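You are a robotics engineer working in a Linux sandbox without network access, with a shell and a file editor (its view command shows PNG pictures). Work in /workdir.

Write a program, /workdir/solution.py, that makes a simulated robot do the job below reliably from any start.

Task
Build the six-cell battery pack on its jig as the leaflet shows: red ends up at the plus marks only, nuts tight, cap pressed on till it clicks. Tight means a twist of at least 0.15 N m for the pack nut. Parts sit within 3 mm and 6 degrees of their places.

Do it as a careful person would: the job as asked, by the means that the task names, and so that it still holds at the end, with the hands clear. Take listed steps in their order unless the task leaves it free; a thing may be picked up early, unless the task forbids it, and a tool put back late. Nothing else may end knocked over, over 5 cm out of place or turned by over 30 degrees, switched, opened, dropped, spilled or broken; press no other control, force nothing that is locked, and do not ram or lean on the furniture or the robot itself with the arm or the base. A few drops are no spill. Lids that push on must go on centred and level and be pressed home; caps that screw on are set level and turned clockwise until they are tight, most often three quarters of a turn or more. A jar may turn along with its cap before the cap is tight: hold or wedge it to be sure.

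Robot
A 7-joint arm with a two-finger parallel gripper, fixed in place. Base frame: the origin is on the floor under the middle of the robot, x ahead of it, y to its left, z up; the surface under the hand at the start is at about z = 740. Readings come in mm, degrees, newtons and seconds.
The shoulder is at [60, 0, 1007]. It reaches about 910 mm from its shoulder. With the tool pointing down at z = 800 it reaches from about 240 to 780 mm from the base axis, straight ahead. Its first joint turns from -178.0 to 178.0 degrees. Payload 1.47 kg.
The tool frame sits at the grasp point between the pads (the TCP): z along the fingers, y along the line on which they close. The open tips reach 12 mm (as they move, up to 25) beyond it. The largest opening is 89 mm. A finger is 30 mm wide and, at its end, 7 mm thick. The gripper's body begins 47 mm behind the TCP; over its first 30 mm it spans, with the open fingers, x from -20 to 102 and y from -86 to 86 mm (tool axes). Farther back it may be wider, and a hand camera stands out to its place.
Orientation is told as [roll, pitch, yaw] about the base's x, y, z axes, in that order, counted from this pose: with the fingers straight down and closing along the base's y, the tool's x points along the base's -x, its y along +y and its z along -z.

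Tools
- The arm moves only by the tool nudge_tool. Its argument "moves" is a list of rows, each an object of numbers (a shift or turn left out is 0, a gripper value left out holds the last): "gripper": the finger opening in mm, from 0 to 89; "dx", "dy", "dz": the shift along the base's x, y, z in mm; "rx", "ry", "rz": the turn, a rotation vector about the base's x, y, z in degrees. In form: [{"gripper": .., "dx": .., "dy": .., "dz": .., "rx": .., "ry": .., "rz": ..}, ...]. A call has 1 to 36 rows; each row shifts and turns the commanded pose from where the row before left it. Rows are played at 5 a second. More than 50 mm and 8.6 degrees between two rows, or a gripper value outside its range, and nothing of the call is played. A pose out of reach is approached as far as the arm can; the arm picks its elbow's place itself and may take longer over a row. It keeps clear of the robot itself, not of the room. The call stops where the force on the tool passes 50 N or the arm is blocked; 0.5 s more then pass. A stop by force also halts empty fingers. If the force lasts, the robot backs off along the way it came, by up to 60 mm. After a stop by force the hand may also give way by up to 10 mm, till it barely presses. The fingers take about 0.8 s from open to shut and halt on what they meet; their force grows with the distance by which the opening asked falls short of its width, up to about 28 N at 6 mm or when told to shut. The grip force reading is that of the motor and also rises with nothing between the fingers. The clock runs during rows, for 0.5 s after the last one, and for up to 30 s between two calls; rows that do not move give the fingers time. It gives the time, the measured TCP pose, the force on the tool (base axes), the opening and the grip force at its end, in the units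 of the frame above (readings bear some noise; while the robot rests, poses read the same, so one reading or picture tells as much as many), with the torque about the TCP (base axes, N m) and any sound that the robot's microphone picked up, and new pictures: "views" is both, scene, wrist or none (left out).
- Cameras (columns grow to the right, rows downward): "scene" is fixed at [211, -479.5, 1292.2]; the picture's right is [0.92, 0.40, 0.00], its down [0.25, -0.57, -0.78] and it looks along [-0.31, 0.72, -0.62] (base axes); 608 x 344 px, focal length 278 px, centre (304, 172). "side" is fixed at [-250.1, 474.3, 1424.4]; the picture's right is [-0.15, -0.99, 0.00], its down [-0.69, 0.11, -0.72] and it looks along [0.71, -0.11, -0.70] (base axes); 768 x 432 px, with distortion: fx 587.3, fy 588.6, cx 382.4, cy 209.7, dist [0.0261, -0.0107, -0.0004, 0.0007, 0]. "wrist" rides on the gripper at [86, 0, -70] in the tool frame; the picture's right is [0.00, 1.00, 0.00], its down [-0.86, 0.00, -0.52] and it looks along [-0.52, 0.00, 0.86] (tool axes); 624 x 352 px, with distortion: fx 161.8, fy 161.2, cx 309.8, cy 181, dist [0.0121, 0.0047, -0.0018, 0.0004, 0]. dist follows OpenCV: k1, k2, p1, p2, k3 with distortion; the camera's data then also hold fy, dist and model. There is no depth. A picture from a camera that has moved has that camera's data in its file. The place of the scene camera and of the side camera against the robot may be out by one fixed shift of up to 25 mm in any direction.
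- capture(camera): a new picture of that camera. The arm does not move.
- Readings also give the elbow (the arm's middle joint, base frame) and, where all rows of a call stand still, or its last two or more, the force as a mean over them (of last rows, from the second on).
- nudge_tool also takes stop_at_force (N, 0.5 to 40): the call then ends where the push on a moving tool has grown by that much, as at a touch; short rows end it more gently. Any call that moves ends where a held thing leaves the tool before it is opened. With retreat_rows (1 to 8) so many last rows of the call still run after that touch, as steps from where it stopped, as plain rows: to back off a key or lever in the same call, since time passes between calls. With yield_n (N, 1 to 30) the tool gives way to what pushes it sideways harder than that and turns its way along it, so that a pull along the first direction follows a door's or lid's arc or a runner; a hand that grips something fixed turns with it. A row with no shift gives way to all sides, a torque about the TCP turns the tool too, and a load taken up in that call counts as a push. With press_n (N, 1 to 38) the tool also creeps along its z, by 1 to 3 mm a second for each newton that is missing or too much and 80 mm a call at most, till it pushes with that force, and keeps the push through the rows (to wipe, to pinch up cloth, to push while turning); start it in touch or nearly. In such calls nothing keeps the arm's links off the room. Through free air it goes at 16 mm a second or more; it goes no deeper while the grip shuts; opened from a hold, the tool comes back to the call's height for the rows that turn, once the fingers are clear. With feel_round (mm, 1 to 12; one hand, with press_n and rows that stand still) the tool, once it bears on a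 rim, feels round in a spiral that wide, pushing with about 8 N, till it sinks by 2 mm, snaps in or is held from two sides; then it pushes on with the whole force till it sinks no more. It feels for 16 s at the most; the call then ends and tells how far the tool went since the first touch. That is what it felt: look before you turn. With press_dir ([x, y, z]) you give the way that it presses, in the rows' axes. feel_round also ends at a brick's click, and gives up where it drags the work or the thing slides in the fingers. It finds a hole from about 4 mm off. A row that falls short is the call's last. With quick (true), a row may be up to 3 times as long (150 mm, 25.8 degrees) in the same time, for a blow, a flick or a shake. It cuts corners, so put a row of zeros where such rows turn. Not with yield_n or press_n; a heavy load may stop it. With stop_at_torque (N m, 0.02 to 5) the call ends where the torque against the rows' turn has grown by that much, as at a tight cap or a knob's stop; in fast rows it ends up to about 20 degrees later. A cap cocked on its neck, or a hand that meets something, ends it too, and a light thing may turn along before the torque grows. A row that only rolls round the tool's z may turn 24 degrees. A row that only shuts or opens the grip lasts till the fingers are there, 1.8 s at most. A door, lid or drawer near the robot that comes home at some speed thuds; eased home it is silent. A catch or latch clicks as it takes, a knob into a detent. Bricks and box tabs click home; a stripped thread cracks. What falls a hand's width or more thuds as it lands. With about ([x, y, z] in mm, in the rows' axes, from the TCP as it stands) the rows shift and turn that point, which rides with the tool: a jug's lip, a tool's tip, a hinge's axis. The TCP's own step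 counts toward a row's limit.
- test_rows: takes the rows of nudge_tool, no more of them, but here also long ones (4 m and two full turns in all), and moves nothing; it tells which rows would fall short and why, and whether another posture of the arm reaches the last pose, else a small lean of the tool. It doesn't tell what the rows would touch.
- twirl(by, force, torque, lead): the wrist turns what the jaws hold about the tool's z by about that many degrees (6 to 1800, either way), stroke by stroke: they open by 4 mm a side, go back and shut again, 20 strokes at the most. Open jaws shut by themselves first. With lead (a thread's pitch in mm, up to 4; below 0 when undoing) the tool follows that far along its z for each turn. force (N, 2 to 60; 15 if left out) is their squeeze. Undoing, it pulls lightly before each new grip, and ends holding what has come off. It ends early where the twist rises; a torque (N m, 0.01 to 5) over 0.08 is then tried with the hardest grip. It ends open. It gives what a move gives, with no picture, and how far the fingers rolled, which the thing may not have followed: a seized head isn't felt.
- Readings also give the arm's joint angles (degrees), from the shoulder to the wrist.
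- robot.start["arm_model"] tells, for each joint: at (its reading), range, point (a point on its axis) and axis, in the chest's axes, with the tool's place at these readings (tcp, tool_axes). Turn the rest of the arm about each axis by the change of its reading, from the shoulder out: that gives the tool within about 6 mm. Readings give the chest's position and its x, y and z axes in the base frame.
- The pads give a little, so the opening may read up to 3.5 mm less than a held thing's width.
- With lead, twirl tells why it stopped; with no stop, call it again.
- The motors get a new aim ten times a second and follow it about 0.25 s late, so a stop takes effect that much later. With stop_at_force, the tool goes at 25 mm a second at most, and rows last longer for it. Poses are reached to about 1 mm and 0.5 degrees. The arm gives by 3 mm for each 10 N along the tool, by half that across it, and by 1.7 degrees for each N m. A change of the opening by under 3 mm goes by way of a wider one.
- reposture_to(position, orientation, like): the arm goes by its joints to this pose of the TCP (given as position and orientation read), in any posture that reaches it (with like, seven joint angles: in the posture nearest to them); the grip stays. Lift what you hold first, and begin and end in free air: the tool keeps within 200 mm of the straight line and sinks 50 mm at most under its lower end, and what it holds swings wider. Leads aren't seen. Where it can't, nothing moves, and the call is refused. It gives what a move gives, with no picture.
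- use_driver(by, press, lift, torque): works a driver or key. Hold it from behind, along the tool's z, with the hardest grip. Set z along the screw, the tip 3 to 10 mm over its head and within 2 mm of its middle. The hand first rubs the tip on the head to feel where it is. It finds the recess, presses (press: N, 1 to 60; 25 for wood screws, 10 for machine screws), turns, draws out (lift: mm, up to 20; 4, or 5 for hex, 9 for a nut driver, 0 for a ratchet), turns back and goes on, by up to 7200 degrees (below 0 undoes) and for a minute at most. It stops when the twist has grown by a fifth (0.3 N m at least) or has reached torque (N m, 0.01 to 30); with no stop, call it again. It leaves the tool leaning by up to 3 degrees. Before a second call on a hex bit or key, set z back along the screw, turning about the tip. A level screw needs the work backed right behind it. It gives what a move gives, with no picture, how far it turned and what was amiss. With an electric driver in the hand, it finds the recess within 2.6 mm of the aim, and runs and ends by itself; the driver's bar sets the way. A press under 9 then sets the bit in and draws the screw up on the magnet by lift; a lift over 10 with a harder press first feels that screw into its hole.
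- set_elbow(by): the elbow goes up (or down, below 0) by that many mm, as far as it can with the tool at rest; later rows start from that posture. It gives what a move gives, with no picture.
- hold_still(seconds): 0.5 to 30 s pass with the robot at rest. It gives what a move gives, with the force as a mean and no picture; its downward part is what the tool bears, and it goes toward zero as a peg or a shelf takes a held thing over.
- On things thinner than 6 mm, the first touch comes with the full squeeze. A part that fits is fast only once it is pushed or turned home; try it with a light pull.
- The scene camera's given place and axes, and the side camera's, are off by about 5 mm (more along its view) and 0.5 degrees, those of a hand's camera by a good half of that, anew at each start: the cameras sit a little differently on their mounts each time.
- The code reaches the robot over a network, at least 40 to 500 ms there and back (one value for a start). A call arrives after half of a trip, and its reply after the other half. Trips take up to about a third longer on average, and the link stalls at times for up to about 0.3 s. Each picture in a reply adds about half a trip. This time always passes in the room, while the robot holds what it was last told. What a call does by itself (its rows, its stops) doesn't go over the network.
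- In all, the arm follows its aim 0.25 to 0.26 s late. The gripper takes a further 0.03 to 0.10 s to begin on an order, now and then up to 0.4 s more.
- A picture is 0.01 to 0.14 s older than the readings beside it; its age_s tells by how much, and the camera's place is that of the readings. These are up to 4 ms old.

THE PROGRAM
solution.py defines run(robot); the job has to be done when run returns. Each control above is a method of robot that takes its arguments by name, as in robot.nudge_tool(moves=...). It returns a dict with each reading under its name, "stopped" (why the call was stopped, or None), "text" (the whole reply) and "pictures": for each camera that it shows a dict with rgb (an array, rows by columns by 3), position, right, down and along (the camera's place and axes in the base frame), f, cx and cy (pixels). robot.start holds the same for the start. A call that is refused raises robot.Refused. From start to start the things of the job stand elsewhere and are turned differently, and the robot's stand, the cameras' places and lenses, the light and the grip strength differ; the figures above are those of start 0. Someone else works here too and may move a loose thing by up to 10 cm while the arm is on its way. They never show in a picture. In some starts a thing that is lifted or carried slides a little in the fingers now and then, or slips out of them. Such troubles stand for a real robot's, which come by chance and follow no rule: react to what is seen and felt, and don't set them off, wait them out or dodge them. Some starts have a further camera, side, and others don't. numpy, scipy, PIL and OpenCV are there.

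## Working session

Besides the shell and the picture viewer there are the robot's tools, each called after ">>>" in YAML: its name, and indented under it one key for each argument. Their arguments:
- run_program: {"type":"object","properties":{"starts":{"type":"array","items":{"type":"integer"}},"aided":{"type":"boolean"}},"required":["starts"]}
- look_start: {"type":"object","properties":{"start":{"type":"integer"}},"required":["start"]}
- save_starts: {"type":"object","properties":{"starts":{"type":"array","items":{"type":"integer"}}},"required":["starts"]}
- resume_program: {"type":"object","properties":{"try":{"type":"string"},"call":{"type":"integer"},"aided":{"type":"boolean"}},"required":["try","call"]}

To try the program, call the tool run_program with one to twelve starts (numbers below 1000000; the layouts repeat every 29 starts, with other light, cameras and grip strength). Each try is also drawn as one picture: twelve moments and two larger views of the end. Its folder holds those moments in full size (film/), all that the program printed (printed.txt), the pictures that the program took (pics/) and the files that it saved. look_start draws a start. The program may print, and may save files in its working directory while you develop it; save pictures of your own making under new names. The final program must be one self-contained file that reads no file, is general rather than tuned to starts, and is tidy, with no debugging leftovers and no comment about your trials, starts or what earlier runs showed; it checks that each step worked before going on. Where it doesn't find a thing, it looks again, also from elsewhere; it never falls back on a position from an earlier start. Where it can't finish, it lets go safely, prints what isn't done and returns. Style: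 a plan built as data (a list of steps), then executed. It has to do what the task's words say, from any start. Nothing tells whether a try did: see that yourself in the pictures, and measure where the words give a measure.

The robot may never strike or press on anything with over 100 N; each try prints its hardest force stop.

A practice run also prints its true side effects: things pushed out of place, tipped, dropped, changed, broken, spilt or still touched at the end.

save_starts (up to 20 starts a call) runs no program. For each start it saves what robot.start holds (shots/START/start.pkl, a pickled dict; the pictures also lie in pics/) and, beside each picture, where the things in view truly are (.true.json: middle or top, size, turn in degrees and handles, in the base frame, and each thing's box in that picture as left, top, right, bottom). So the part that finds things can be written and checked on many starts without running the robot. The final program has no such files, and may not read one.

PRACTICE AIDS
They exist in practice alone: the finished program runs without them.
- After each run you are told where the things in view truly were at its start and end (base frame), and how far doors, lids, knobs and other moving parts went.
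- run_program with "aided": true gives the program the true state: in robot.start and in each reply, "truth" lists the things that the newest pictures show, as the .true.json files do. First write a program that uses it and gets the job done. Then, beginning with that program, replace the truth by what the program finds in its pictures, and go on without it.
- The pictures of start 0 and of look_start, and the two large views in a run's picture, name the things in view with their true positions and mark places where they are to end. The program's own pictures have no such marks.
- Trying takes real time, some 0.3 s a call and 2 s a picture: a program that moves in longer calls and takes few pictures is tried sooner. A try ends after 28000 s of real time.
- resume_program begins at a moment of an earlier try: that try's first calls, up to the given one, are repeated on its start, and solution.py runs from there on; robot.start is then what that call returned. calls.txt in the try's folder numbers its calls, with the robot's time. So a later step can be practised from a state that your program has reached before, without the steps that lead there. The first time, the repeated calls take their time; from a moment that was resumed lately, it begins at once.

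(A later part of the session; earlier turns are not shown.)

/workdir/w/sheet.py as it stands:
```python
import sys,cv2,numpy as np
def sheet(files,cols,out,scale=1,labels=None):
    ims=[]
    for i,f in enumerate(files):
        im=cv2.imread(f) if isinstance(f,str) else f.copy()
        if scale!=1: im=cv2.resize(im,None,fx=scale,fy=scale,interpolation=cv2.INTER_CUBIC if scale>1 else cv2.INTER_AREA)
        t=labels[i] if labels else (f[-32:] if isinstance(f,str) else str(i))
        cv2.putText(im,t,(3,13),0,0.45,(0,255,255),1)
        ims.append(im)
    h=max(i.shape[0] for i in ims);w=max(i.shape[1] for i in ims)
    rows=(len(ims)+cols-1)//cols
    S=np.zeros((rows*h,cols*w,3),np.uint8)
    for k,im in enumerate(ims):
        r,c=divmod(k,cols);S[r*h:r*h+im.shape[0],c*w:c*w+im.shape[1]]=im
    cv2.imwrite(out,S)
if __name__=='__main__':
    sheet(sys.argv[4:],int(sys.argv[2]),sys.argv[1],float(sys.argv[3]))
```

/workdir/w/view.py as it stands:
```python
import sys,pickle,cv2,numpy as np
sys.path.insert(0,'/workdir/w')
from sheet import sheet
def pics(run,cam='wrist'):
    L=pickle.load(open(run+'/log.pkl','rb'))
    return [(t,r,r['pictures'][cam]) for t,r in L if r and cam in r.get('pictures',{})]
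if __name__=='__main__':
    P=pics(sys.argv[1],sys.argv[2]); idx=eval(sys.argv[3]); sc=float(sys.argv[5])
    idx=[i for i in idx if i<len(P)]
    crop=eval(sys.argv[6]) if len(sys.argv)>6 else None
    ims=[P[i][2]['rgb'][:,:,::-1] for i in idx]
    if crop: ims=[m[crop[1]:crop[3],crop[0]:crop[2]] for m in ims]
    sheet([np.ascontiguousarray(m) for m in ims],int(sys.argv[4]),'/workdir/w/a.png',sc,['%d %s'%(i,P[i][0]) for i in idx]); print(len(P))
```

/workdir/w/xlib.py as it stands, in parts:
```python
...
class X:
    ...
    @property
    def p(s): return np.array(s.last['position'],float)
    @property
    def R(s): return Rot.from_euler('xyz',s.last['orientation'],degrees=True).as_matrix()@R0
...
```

View /workdir/w/b.png

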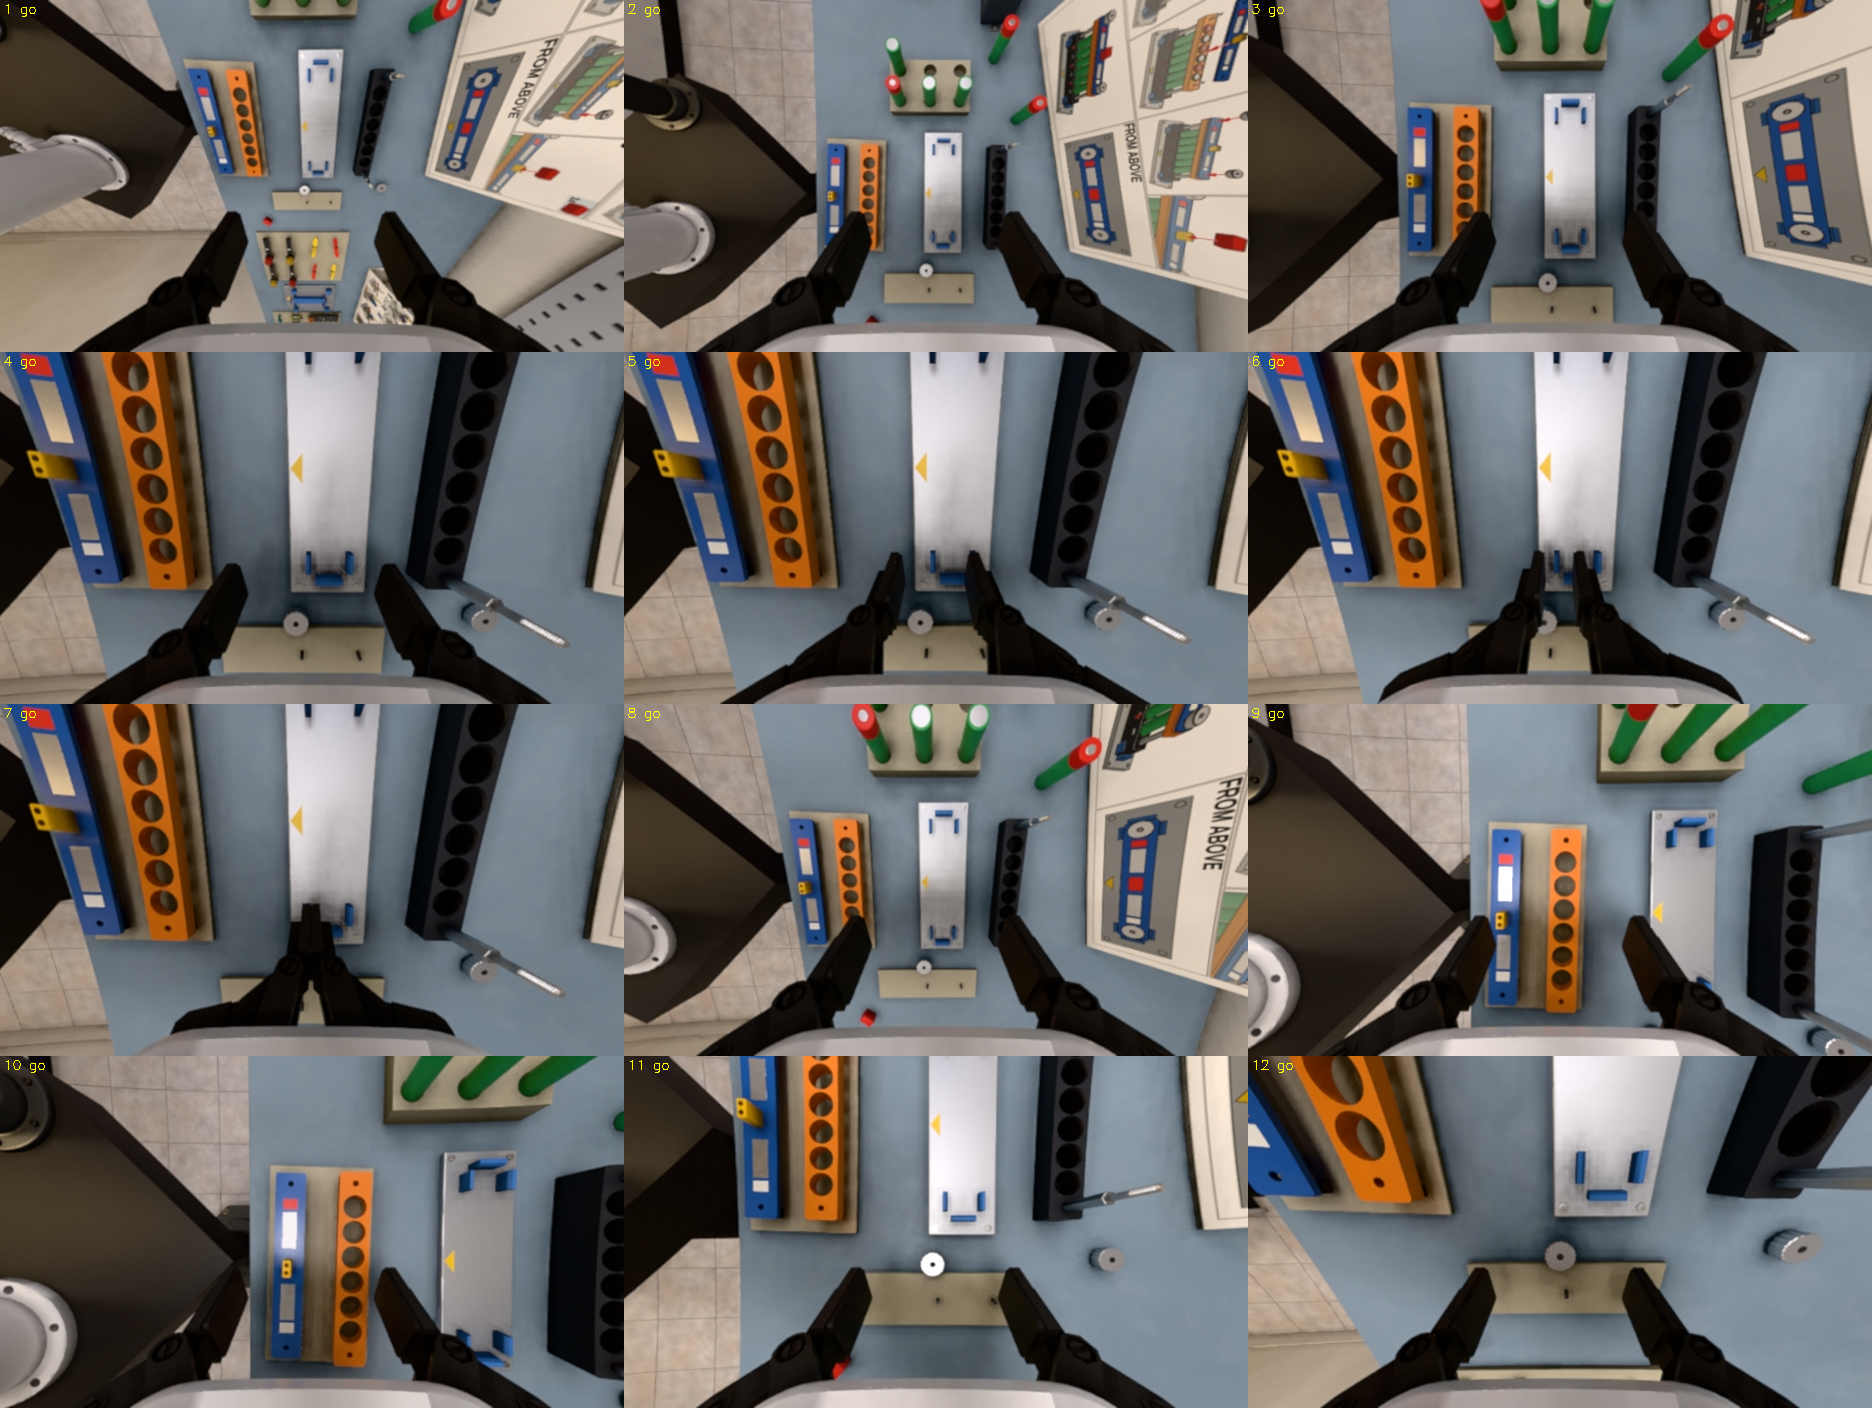

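View /workdir/w/a.png

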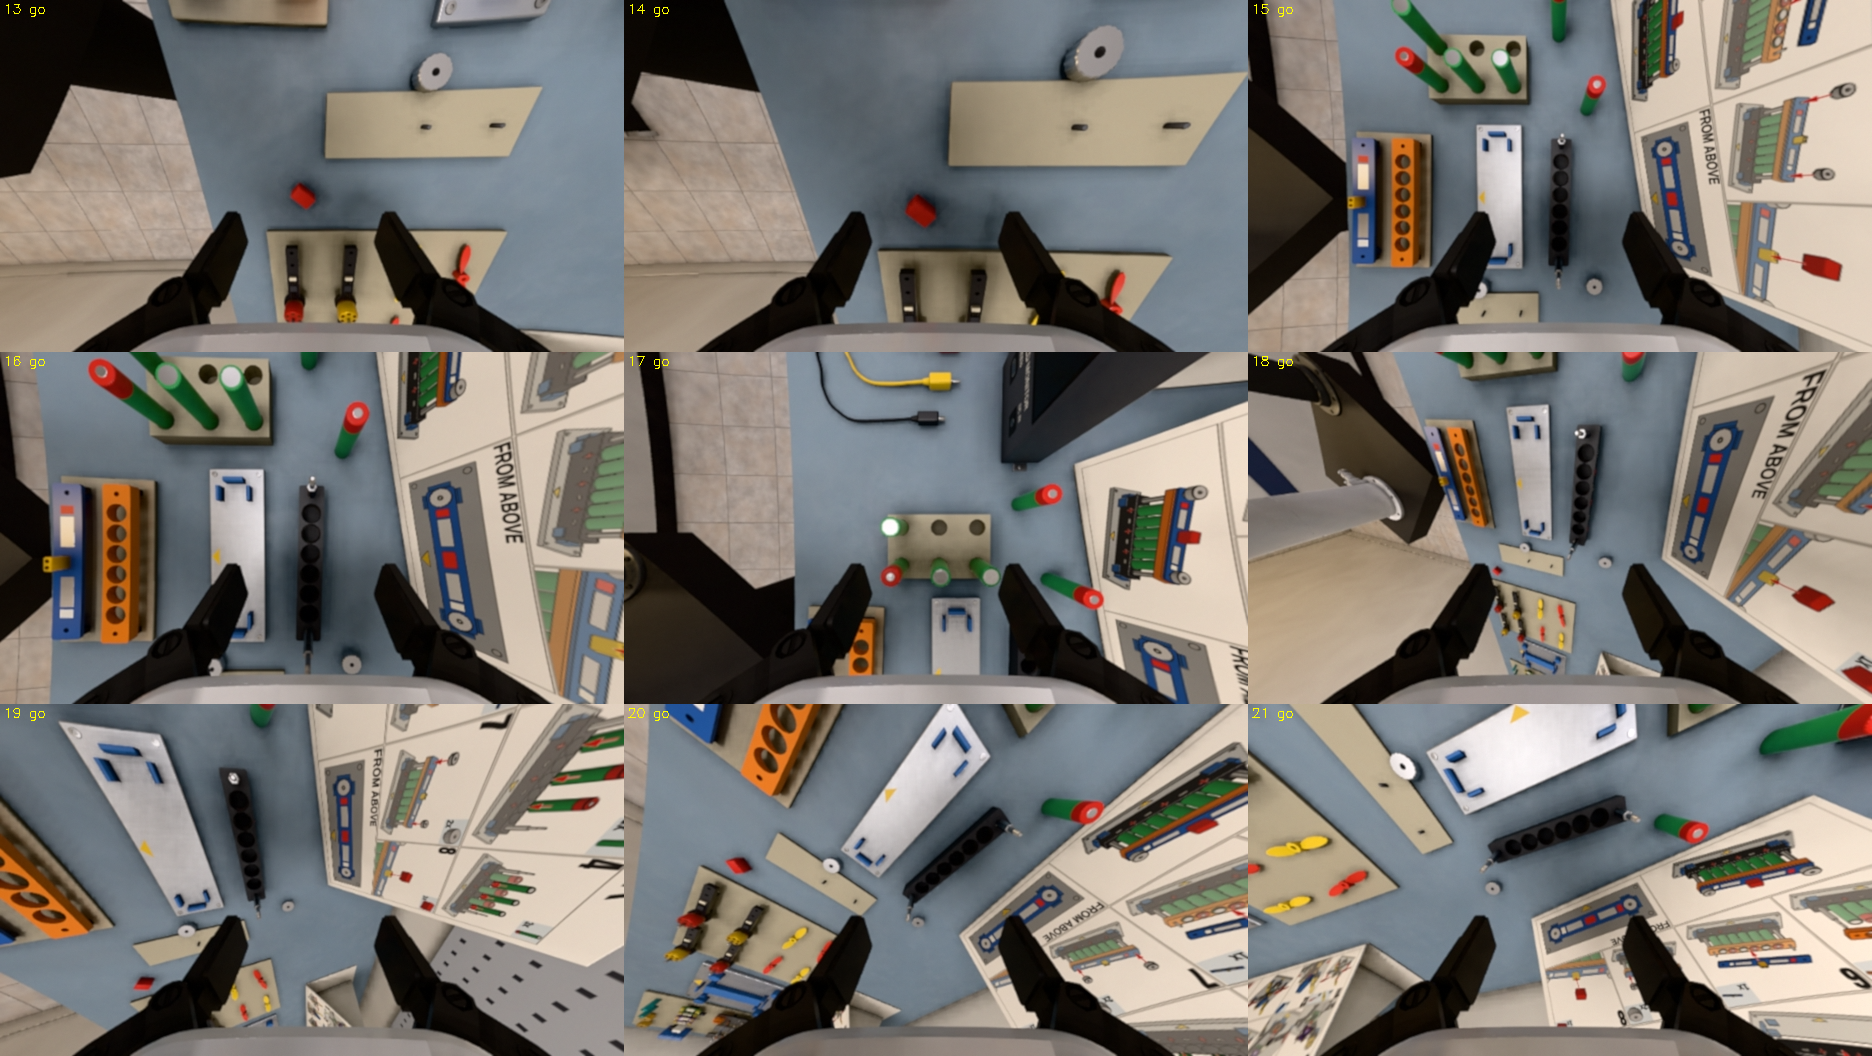

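```bash
cd /workdir; cat > w/cal0.py <<'E'
import sys,pickle,cv2,numpy as np
sys.path.insert(0,'/workdir/w')
from view import pics
from scipy.spatial.transform import Rotation as Rot
from scipy.optimize import least_squares
class Cam:
    def __init__(s,p,m=np.zeros(6),k=np.zeros(3)):
        s.rgb=p['rgb']; R=np.array([p['right'],p['down'],p['along']],float).T
        u,_,vt=np.linalg.svd(R); R=u@vt
        s.R=R@Rot.from_rotvec(m[3:6],degrees=True).as_matrix(); s.c=np.array(p['position'],float)+R@m[:3]
        s.K=np.array([[p['f']*(1+k[0]/100),0,p['cx']+k[1]],[0,p.get('fy',p['f'])*(1+k[0]/100),p['cy']+k[2]],[0,0,1]]); s.d=np.array(p.get('dist',np.zeros(5)),float)
    def proj(s,P):
        q=(np.asarray(P,float)-s.c)@s.R; x=q[...,0]/q[...,2]; y=q[...,1]/q[...,2]; r=x*x+y*y; k1,k2,p1,p2,k3=s.d
        g=1+r*(k1+r*(k2+r*k3))
        return np.stack([s.K[0,0]*(x*g+2*p1*x*y+p2*(r+2*x*x))+s.K[0,2],s.K[1,1]*(y*g+p1*(r+2*y*y)+2*p2*x*y)+s.K[1,2]],-1)
    def ray(s,uv):
        n=cv2.undistortPointsIter(np.asarray(uv,float).reshape(-1,1,2),s.K,s.d,None,None,(3,30,1e-9)).reshape(-1,2)
        d=np.c_[n,np.ones(len(n))]@s.R.T; return d/np.linalg.norm(d,axis=1)[:,None]
    def warp(s,o,ex,ey,xr,yr,res):
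        xs=np.arange(xr[0],xr[1],res); ys=np.arange(yr[1],yr[0],-res)
        P=np.asarray(o)+xs[None,:,None]*np.asarray(ex)+ys[:,None,None]*np.asarray(ey)
        uv=s.proj(P).astype(np.float32); uv[((P-s.c)@s.R[:,2])<1]=-10
        return cv2.remap(s.rgb,uv[...,0],uv[...,1],cv2.INTER_CUBIC)
def grid(im,xr,yr,res,step=10):
    im=np.ascontiguousarray(im[:,:,::-1])
    for x in range(int(np.ceil(xr[0]/step))*step,int(xr[1]),step):
        u=int(round((x-xr[0])/res)); cv2.putText(im,str(x),(u+2,im.shape[0]-3),0,0.35,(0,255,0),1)
        for y in range(int(np.ceil(yr[0]/step))*step,int(yr[1]),step):
            v=int(round((yr[1]-y)/res)); cv2.drawMarker(im,(u,v),(0,255,0),0,5,1)
    for y in range(int(np.ceil(yr[0]/step))*step,int(yr[1]),step):
        cv2.putText(im,str(y),(0,int(round((yr[1]-y)/res))-2),0,0.35,(0,255,0),1)
    return im
def matches(P):
    sift=cv2.SIFT_create(1500,contrastThreshold=0.02,enable_precise_upscale=True); F=[]
    for p in P:
        g=cv2.cvtColor(p['rgb'],cv2.COLOR_RGB2GRAY); m=np.full(g.shape,255,np.uint8); m[205:,60:570]=0
        k,d=sift.detectAndCompute(g,m); F.append((np.array([a.pt for a in k]),d))
    M=[]; bf=cv2.BFMatcher()
    for i in range(len(P)):
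        for j in range(i):
            if np.linalg.norm(P[i]['position']-P[j]['position'])<15: continue
            mm=[a for a,b in bf.knnMatch(F[i][1],F[j][1],2) if a.distance<0.7*b.distance]
            if len(mm)>8: M.append((i,j,F[i][0][[a.queryIdx for a in mm]],F[j][0][[a.trainIdx for a in mm]]))
    return M
def calib(P,intr=False):
    M=matches(P)
    def res(x,keep=None):
        C=[Cam(p,x[:6],x[6:] if intr else np.zeros(3)) for p in P]; out=[]
        for i,j,a,b in M:
            ra,rb=C[i].ray(a),C[j].ray(b); t=C[j].c-C[i].c; t/=np.linalg.norm(t)
            na,nb=np.cross(t,ra),np.cross(t,rb)
            out.append(160*(na*rb).sum(1)/np.sqrt((na**2).sum(1)+(nb**2).sum(1)))
        out=np.concatenate(out); return out if keep is None else out[keep]
    x=np.zeros(9 if intr else 6); keep=abs(res(x))<4
    r=least_squares(lambda x:res(x,keep),x,loss='cauchy',f_scale=0.3,diff_step=None)
    print(keep.sum(),np.round(r.x,2),'med',np.median(abs(r.fun)),'sd',np.round(0.25*np.sqrt(np.diag(np.linalg.inv(r.jac.T@r.jac))),2)); return r.x
if __name__=='__main__':
    P=[p for t,r,p in pics(sys.argv[1])]
    calib(P);calib(P,True)
E
time python3 w/cal0.py runs/004_start0
```

```text
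2392 [-0.32  0.49  5.53 -0.08 -0.08 -0.07] med 0.18214678096956133 sd [0.11 0.14 0.14 0.03 0.02 0.02]
2392 [-0.85  0.49  5.5  -0.11 -0.13 -0.08 -0.11 -0.53  0.12] med 0.17932502033763814 sd [0.17 0.15 0.25 0.04 0.03 0.02 0.11 0.14 0.15]
real	0m7.142s
user	0m10.723s
sys	0m0.308s
```

```bash
cd /workdir; cat > w/m1.py <<'E'
from cal0 import *
from sheet import sheet
P=[p for t,r,p in pics('/workdir/runs/004_start0')]
m=np.array([-0.32,0.49,5.53,-0.08,-0.08,-0.07])
C=[Cam(p,m) for p in P]
def ax(y): y=np.radians(y); return np.array([np.cos(y),np.sin(y),0]),np.array([-np.sin(y),np.cos(y),0])
Z=np.array([0,0,1.])
def top(i,o,yaw,xr,yr,res=0.15):
    ex,ey=ax(yaw); return grid(C[i].warp(o,ex,ey,xr,yr,res),xr,yr,res)
def tri(obs,C=C):
    A=np.zeros((3,3));b=np.zeros(3)
    for i,uv in obs:
        d=C[i].ray([uv])[0]; M=np.eye(3)-np.outer(d,d); A+=M;b+=M@C[i].c
    return np.linalg.solve(A,b)
if __name__=='__main__':
    sheet([top(i,[353.5,353.5,747],-45,(-130,130),(-42,42),0.17) for i in (3,4,9,16)],1,'/workdir/w/a.png')
    sheet([top(i,[254,302,765],-47,(-100,100),(-20,20),0.13) for i in (4,9,10)]+[top(i,[209,259,761],-47,(-100,100),(-20,20),0.13) for i in (4,9,10)],1,'/workdir/w/b.png')
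E
cd w; python3 m1.py
```

```text
(no output)
```

View /workdir/w/a.png

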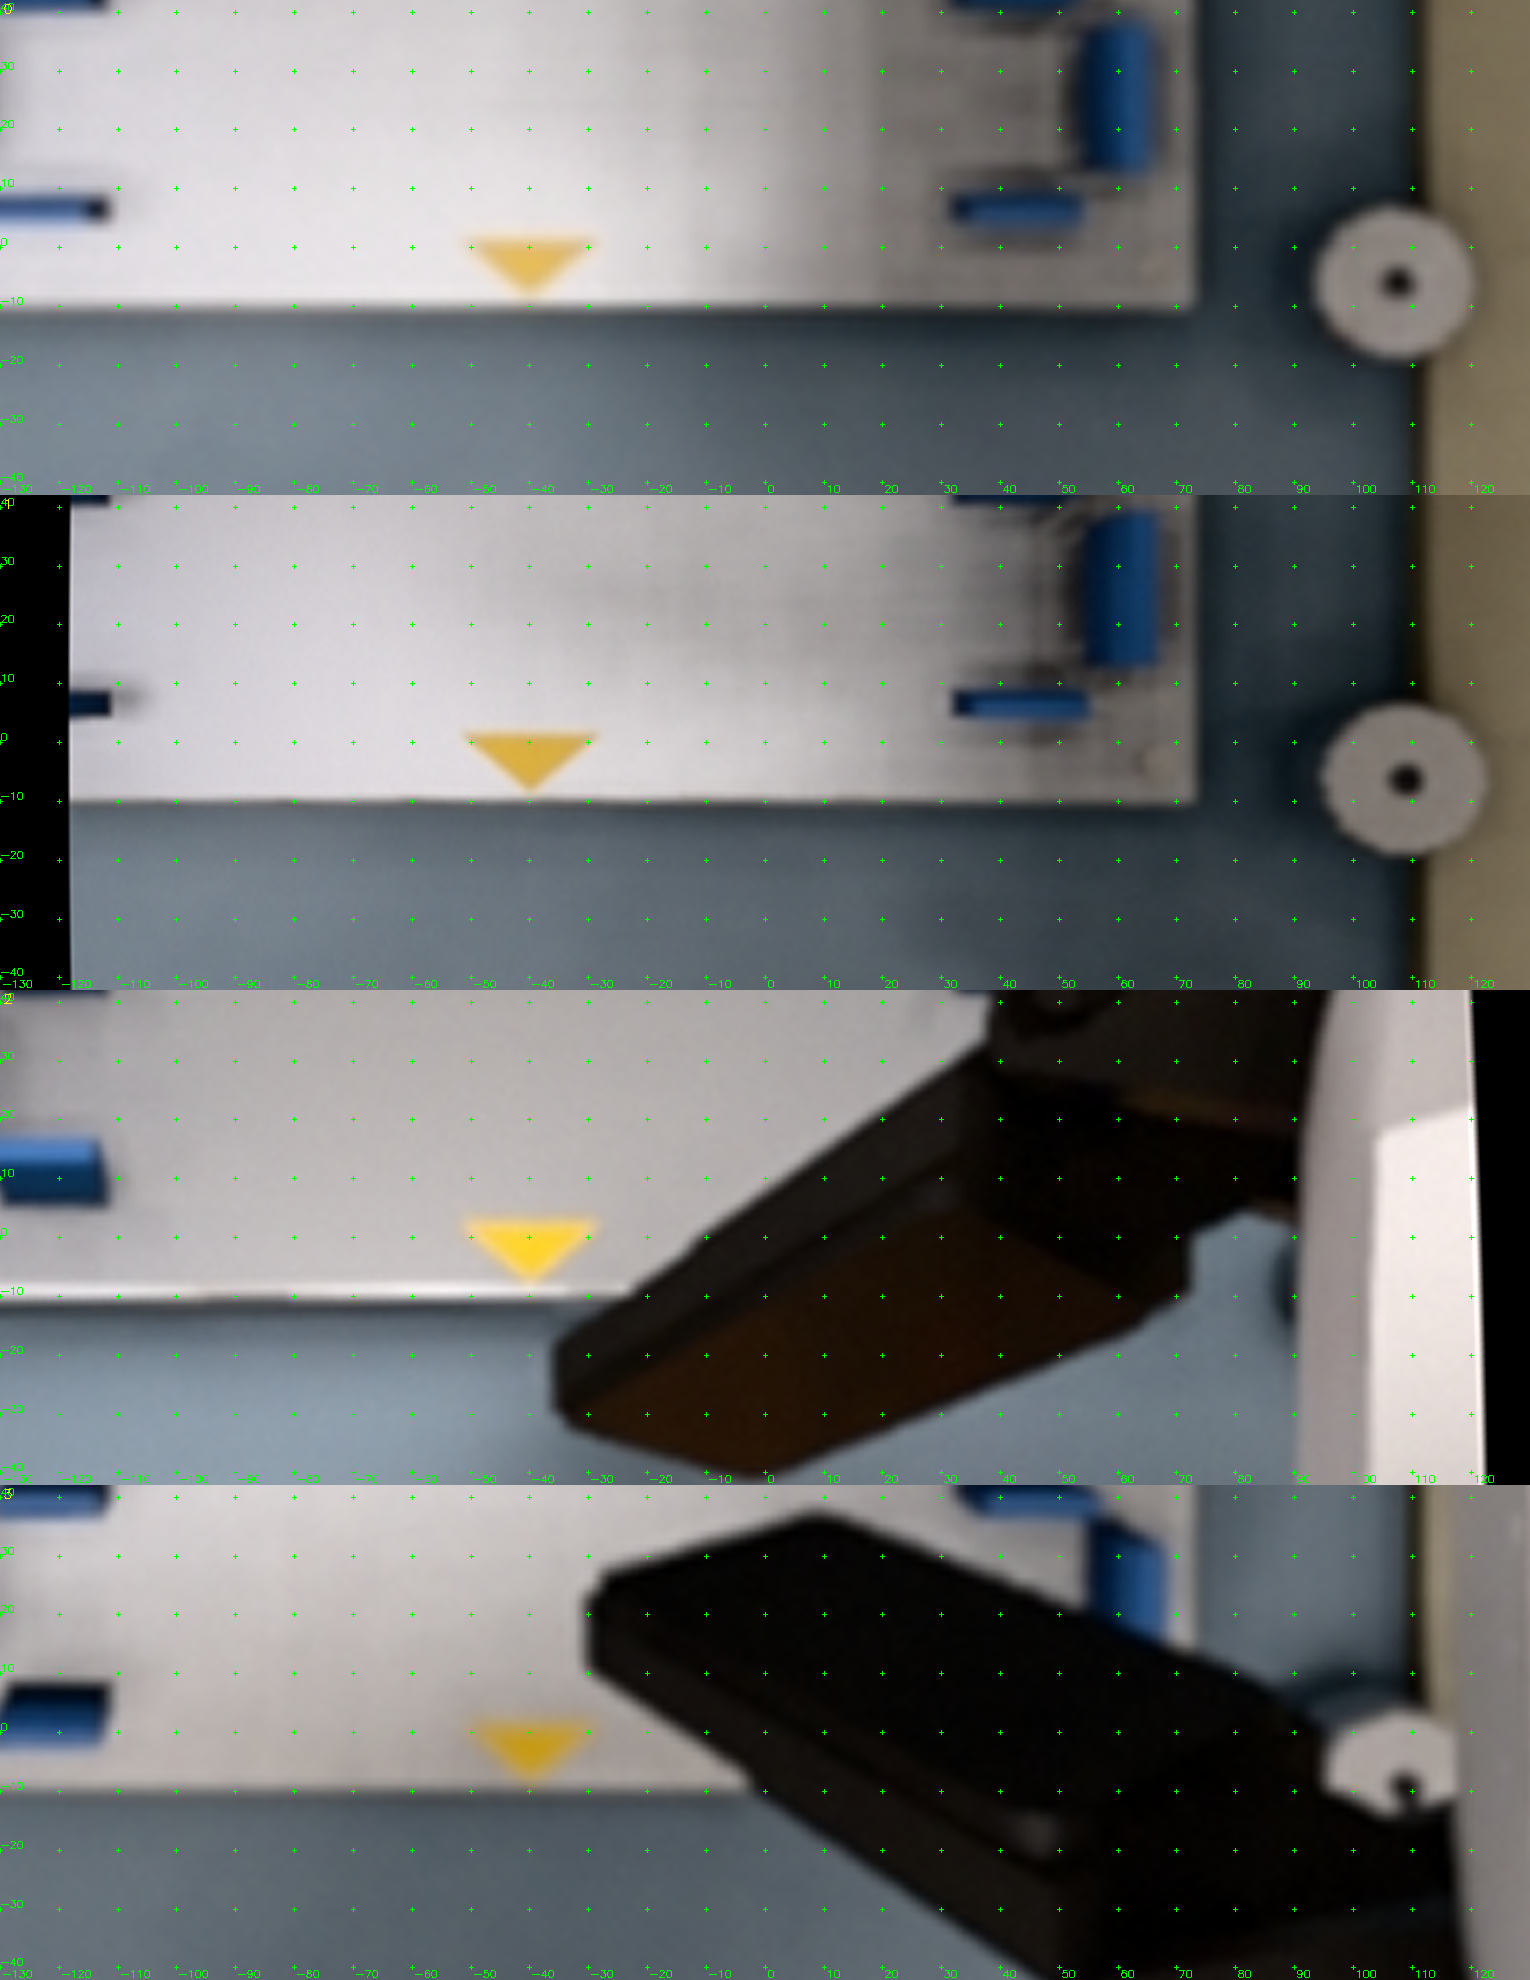

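View /workdir/w/b.png

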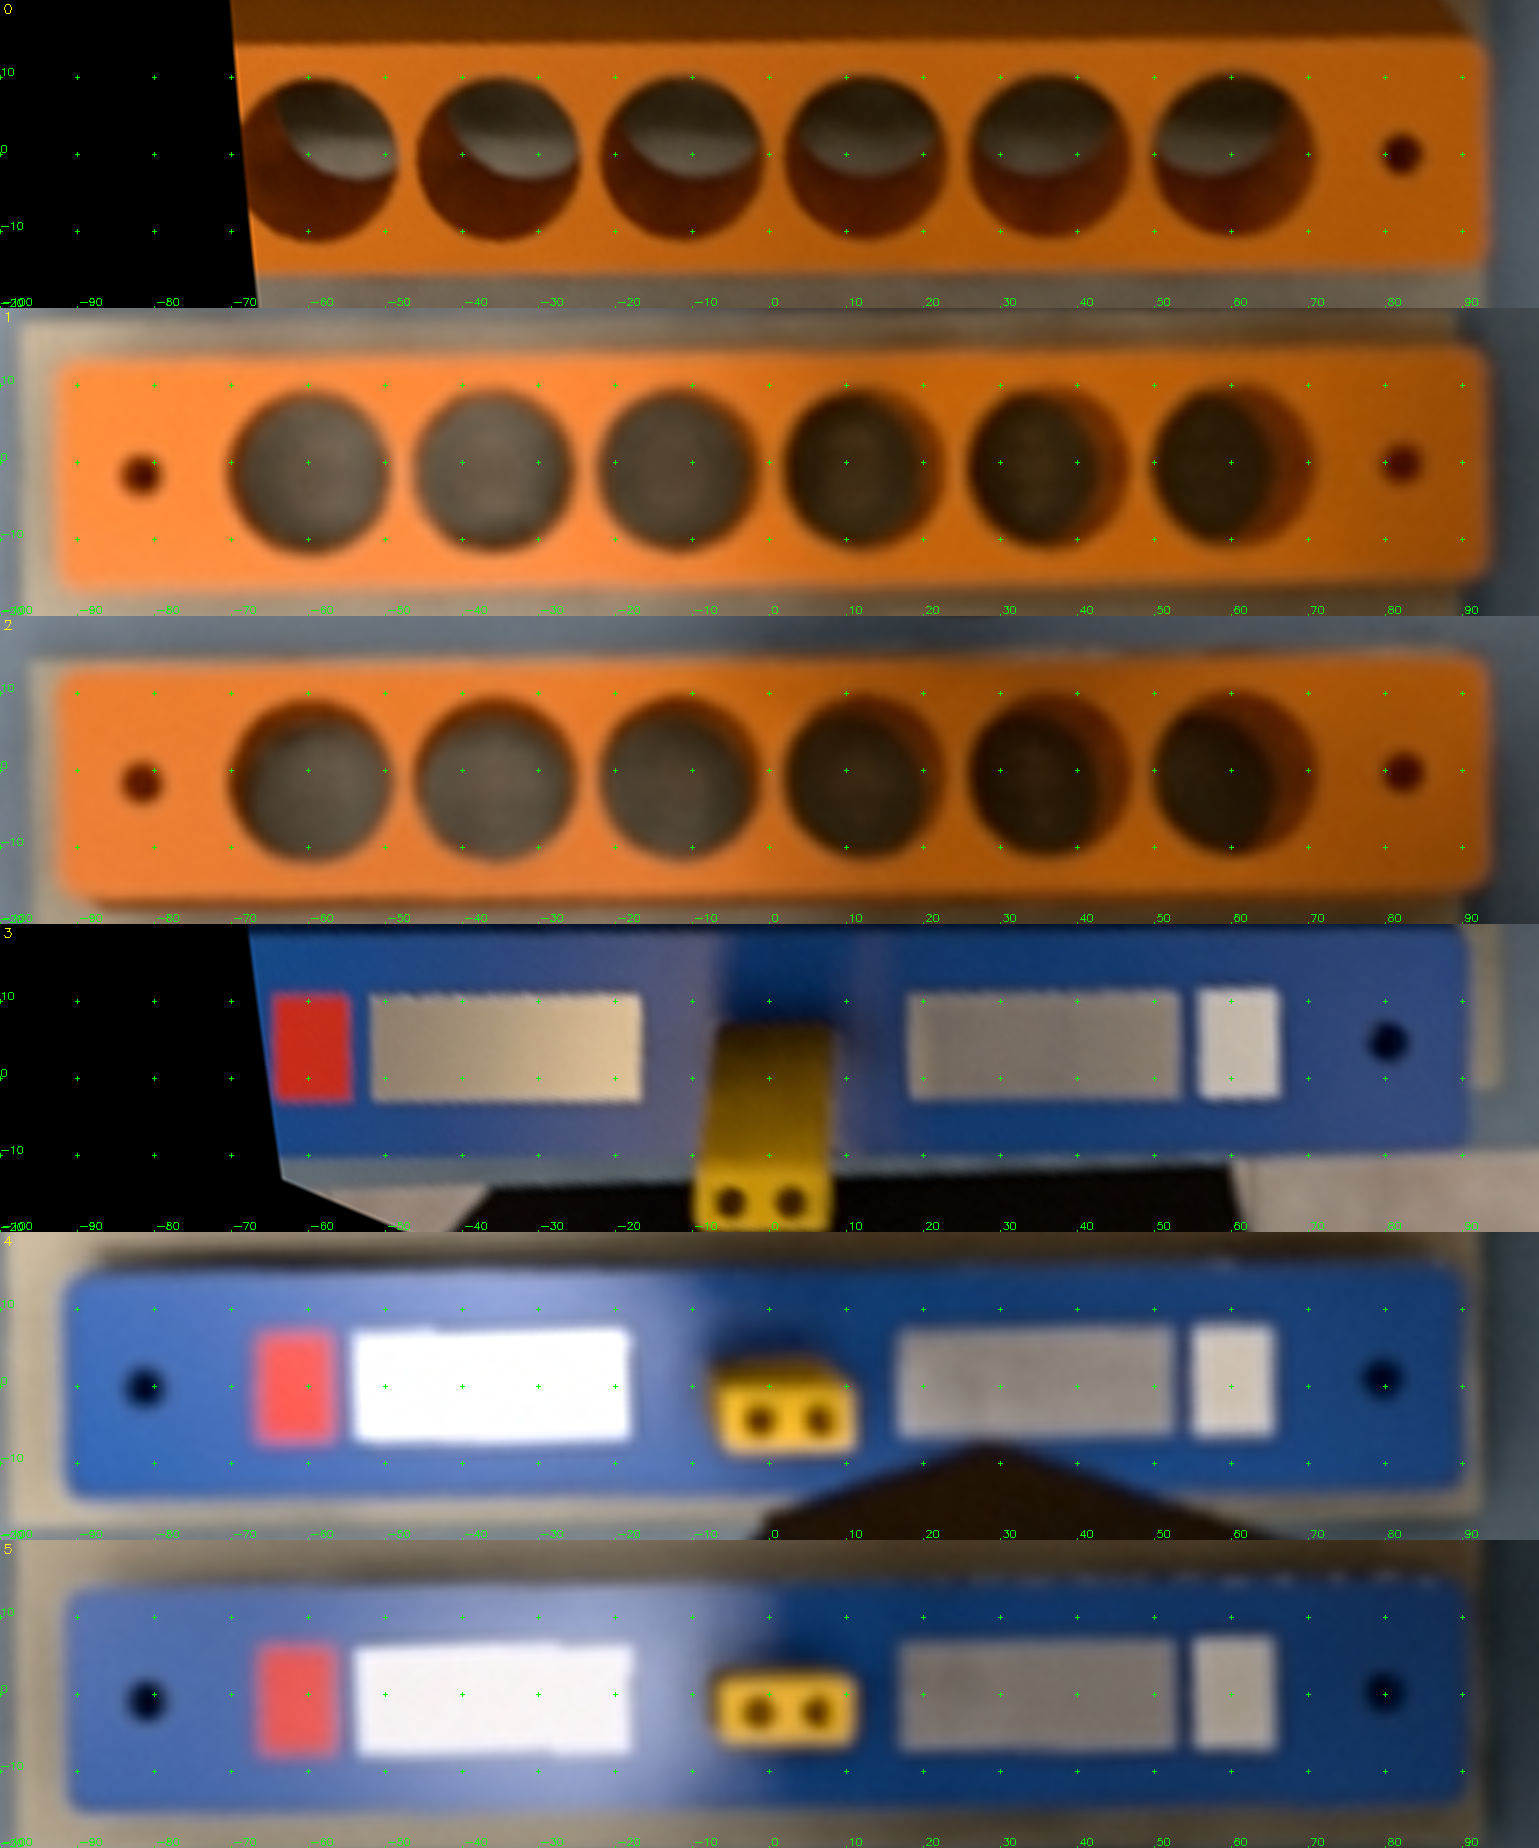

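```bash
cd /workdir/w; cat > m2.py <<'E'
from m1 import *
ex,ey=ax(-46)
o=np.array([413,462,740.])
def side(i,o,e,xr,yr,res): return grid(C[i].warp(o,e,Z,xr,yr,res),xr,yr,res)
def br(im): return (255*(im/255.)**0.6).astype(np.uint8)
sheet([br(top(i,o+[0,0,24],-46,(-100,100),(-20,20),0.2)) for i in (3,16,4)]+[br(side(i,o,ex,(-100,100),(-5,95),0.2)) for i in (9,4)],1,'a.png')
S=[p for t,r,p in pics('/workdir/runs/004_start0','side')]
sheet([S[1]['rgb'][0:260,250:560,::-1].copy(),S[2]['rgb'][0:260,250:560,::-1].copy()],2,'b.png',2.2)
E
python3 m2.py
```

```text
(no output)
```

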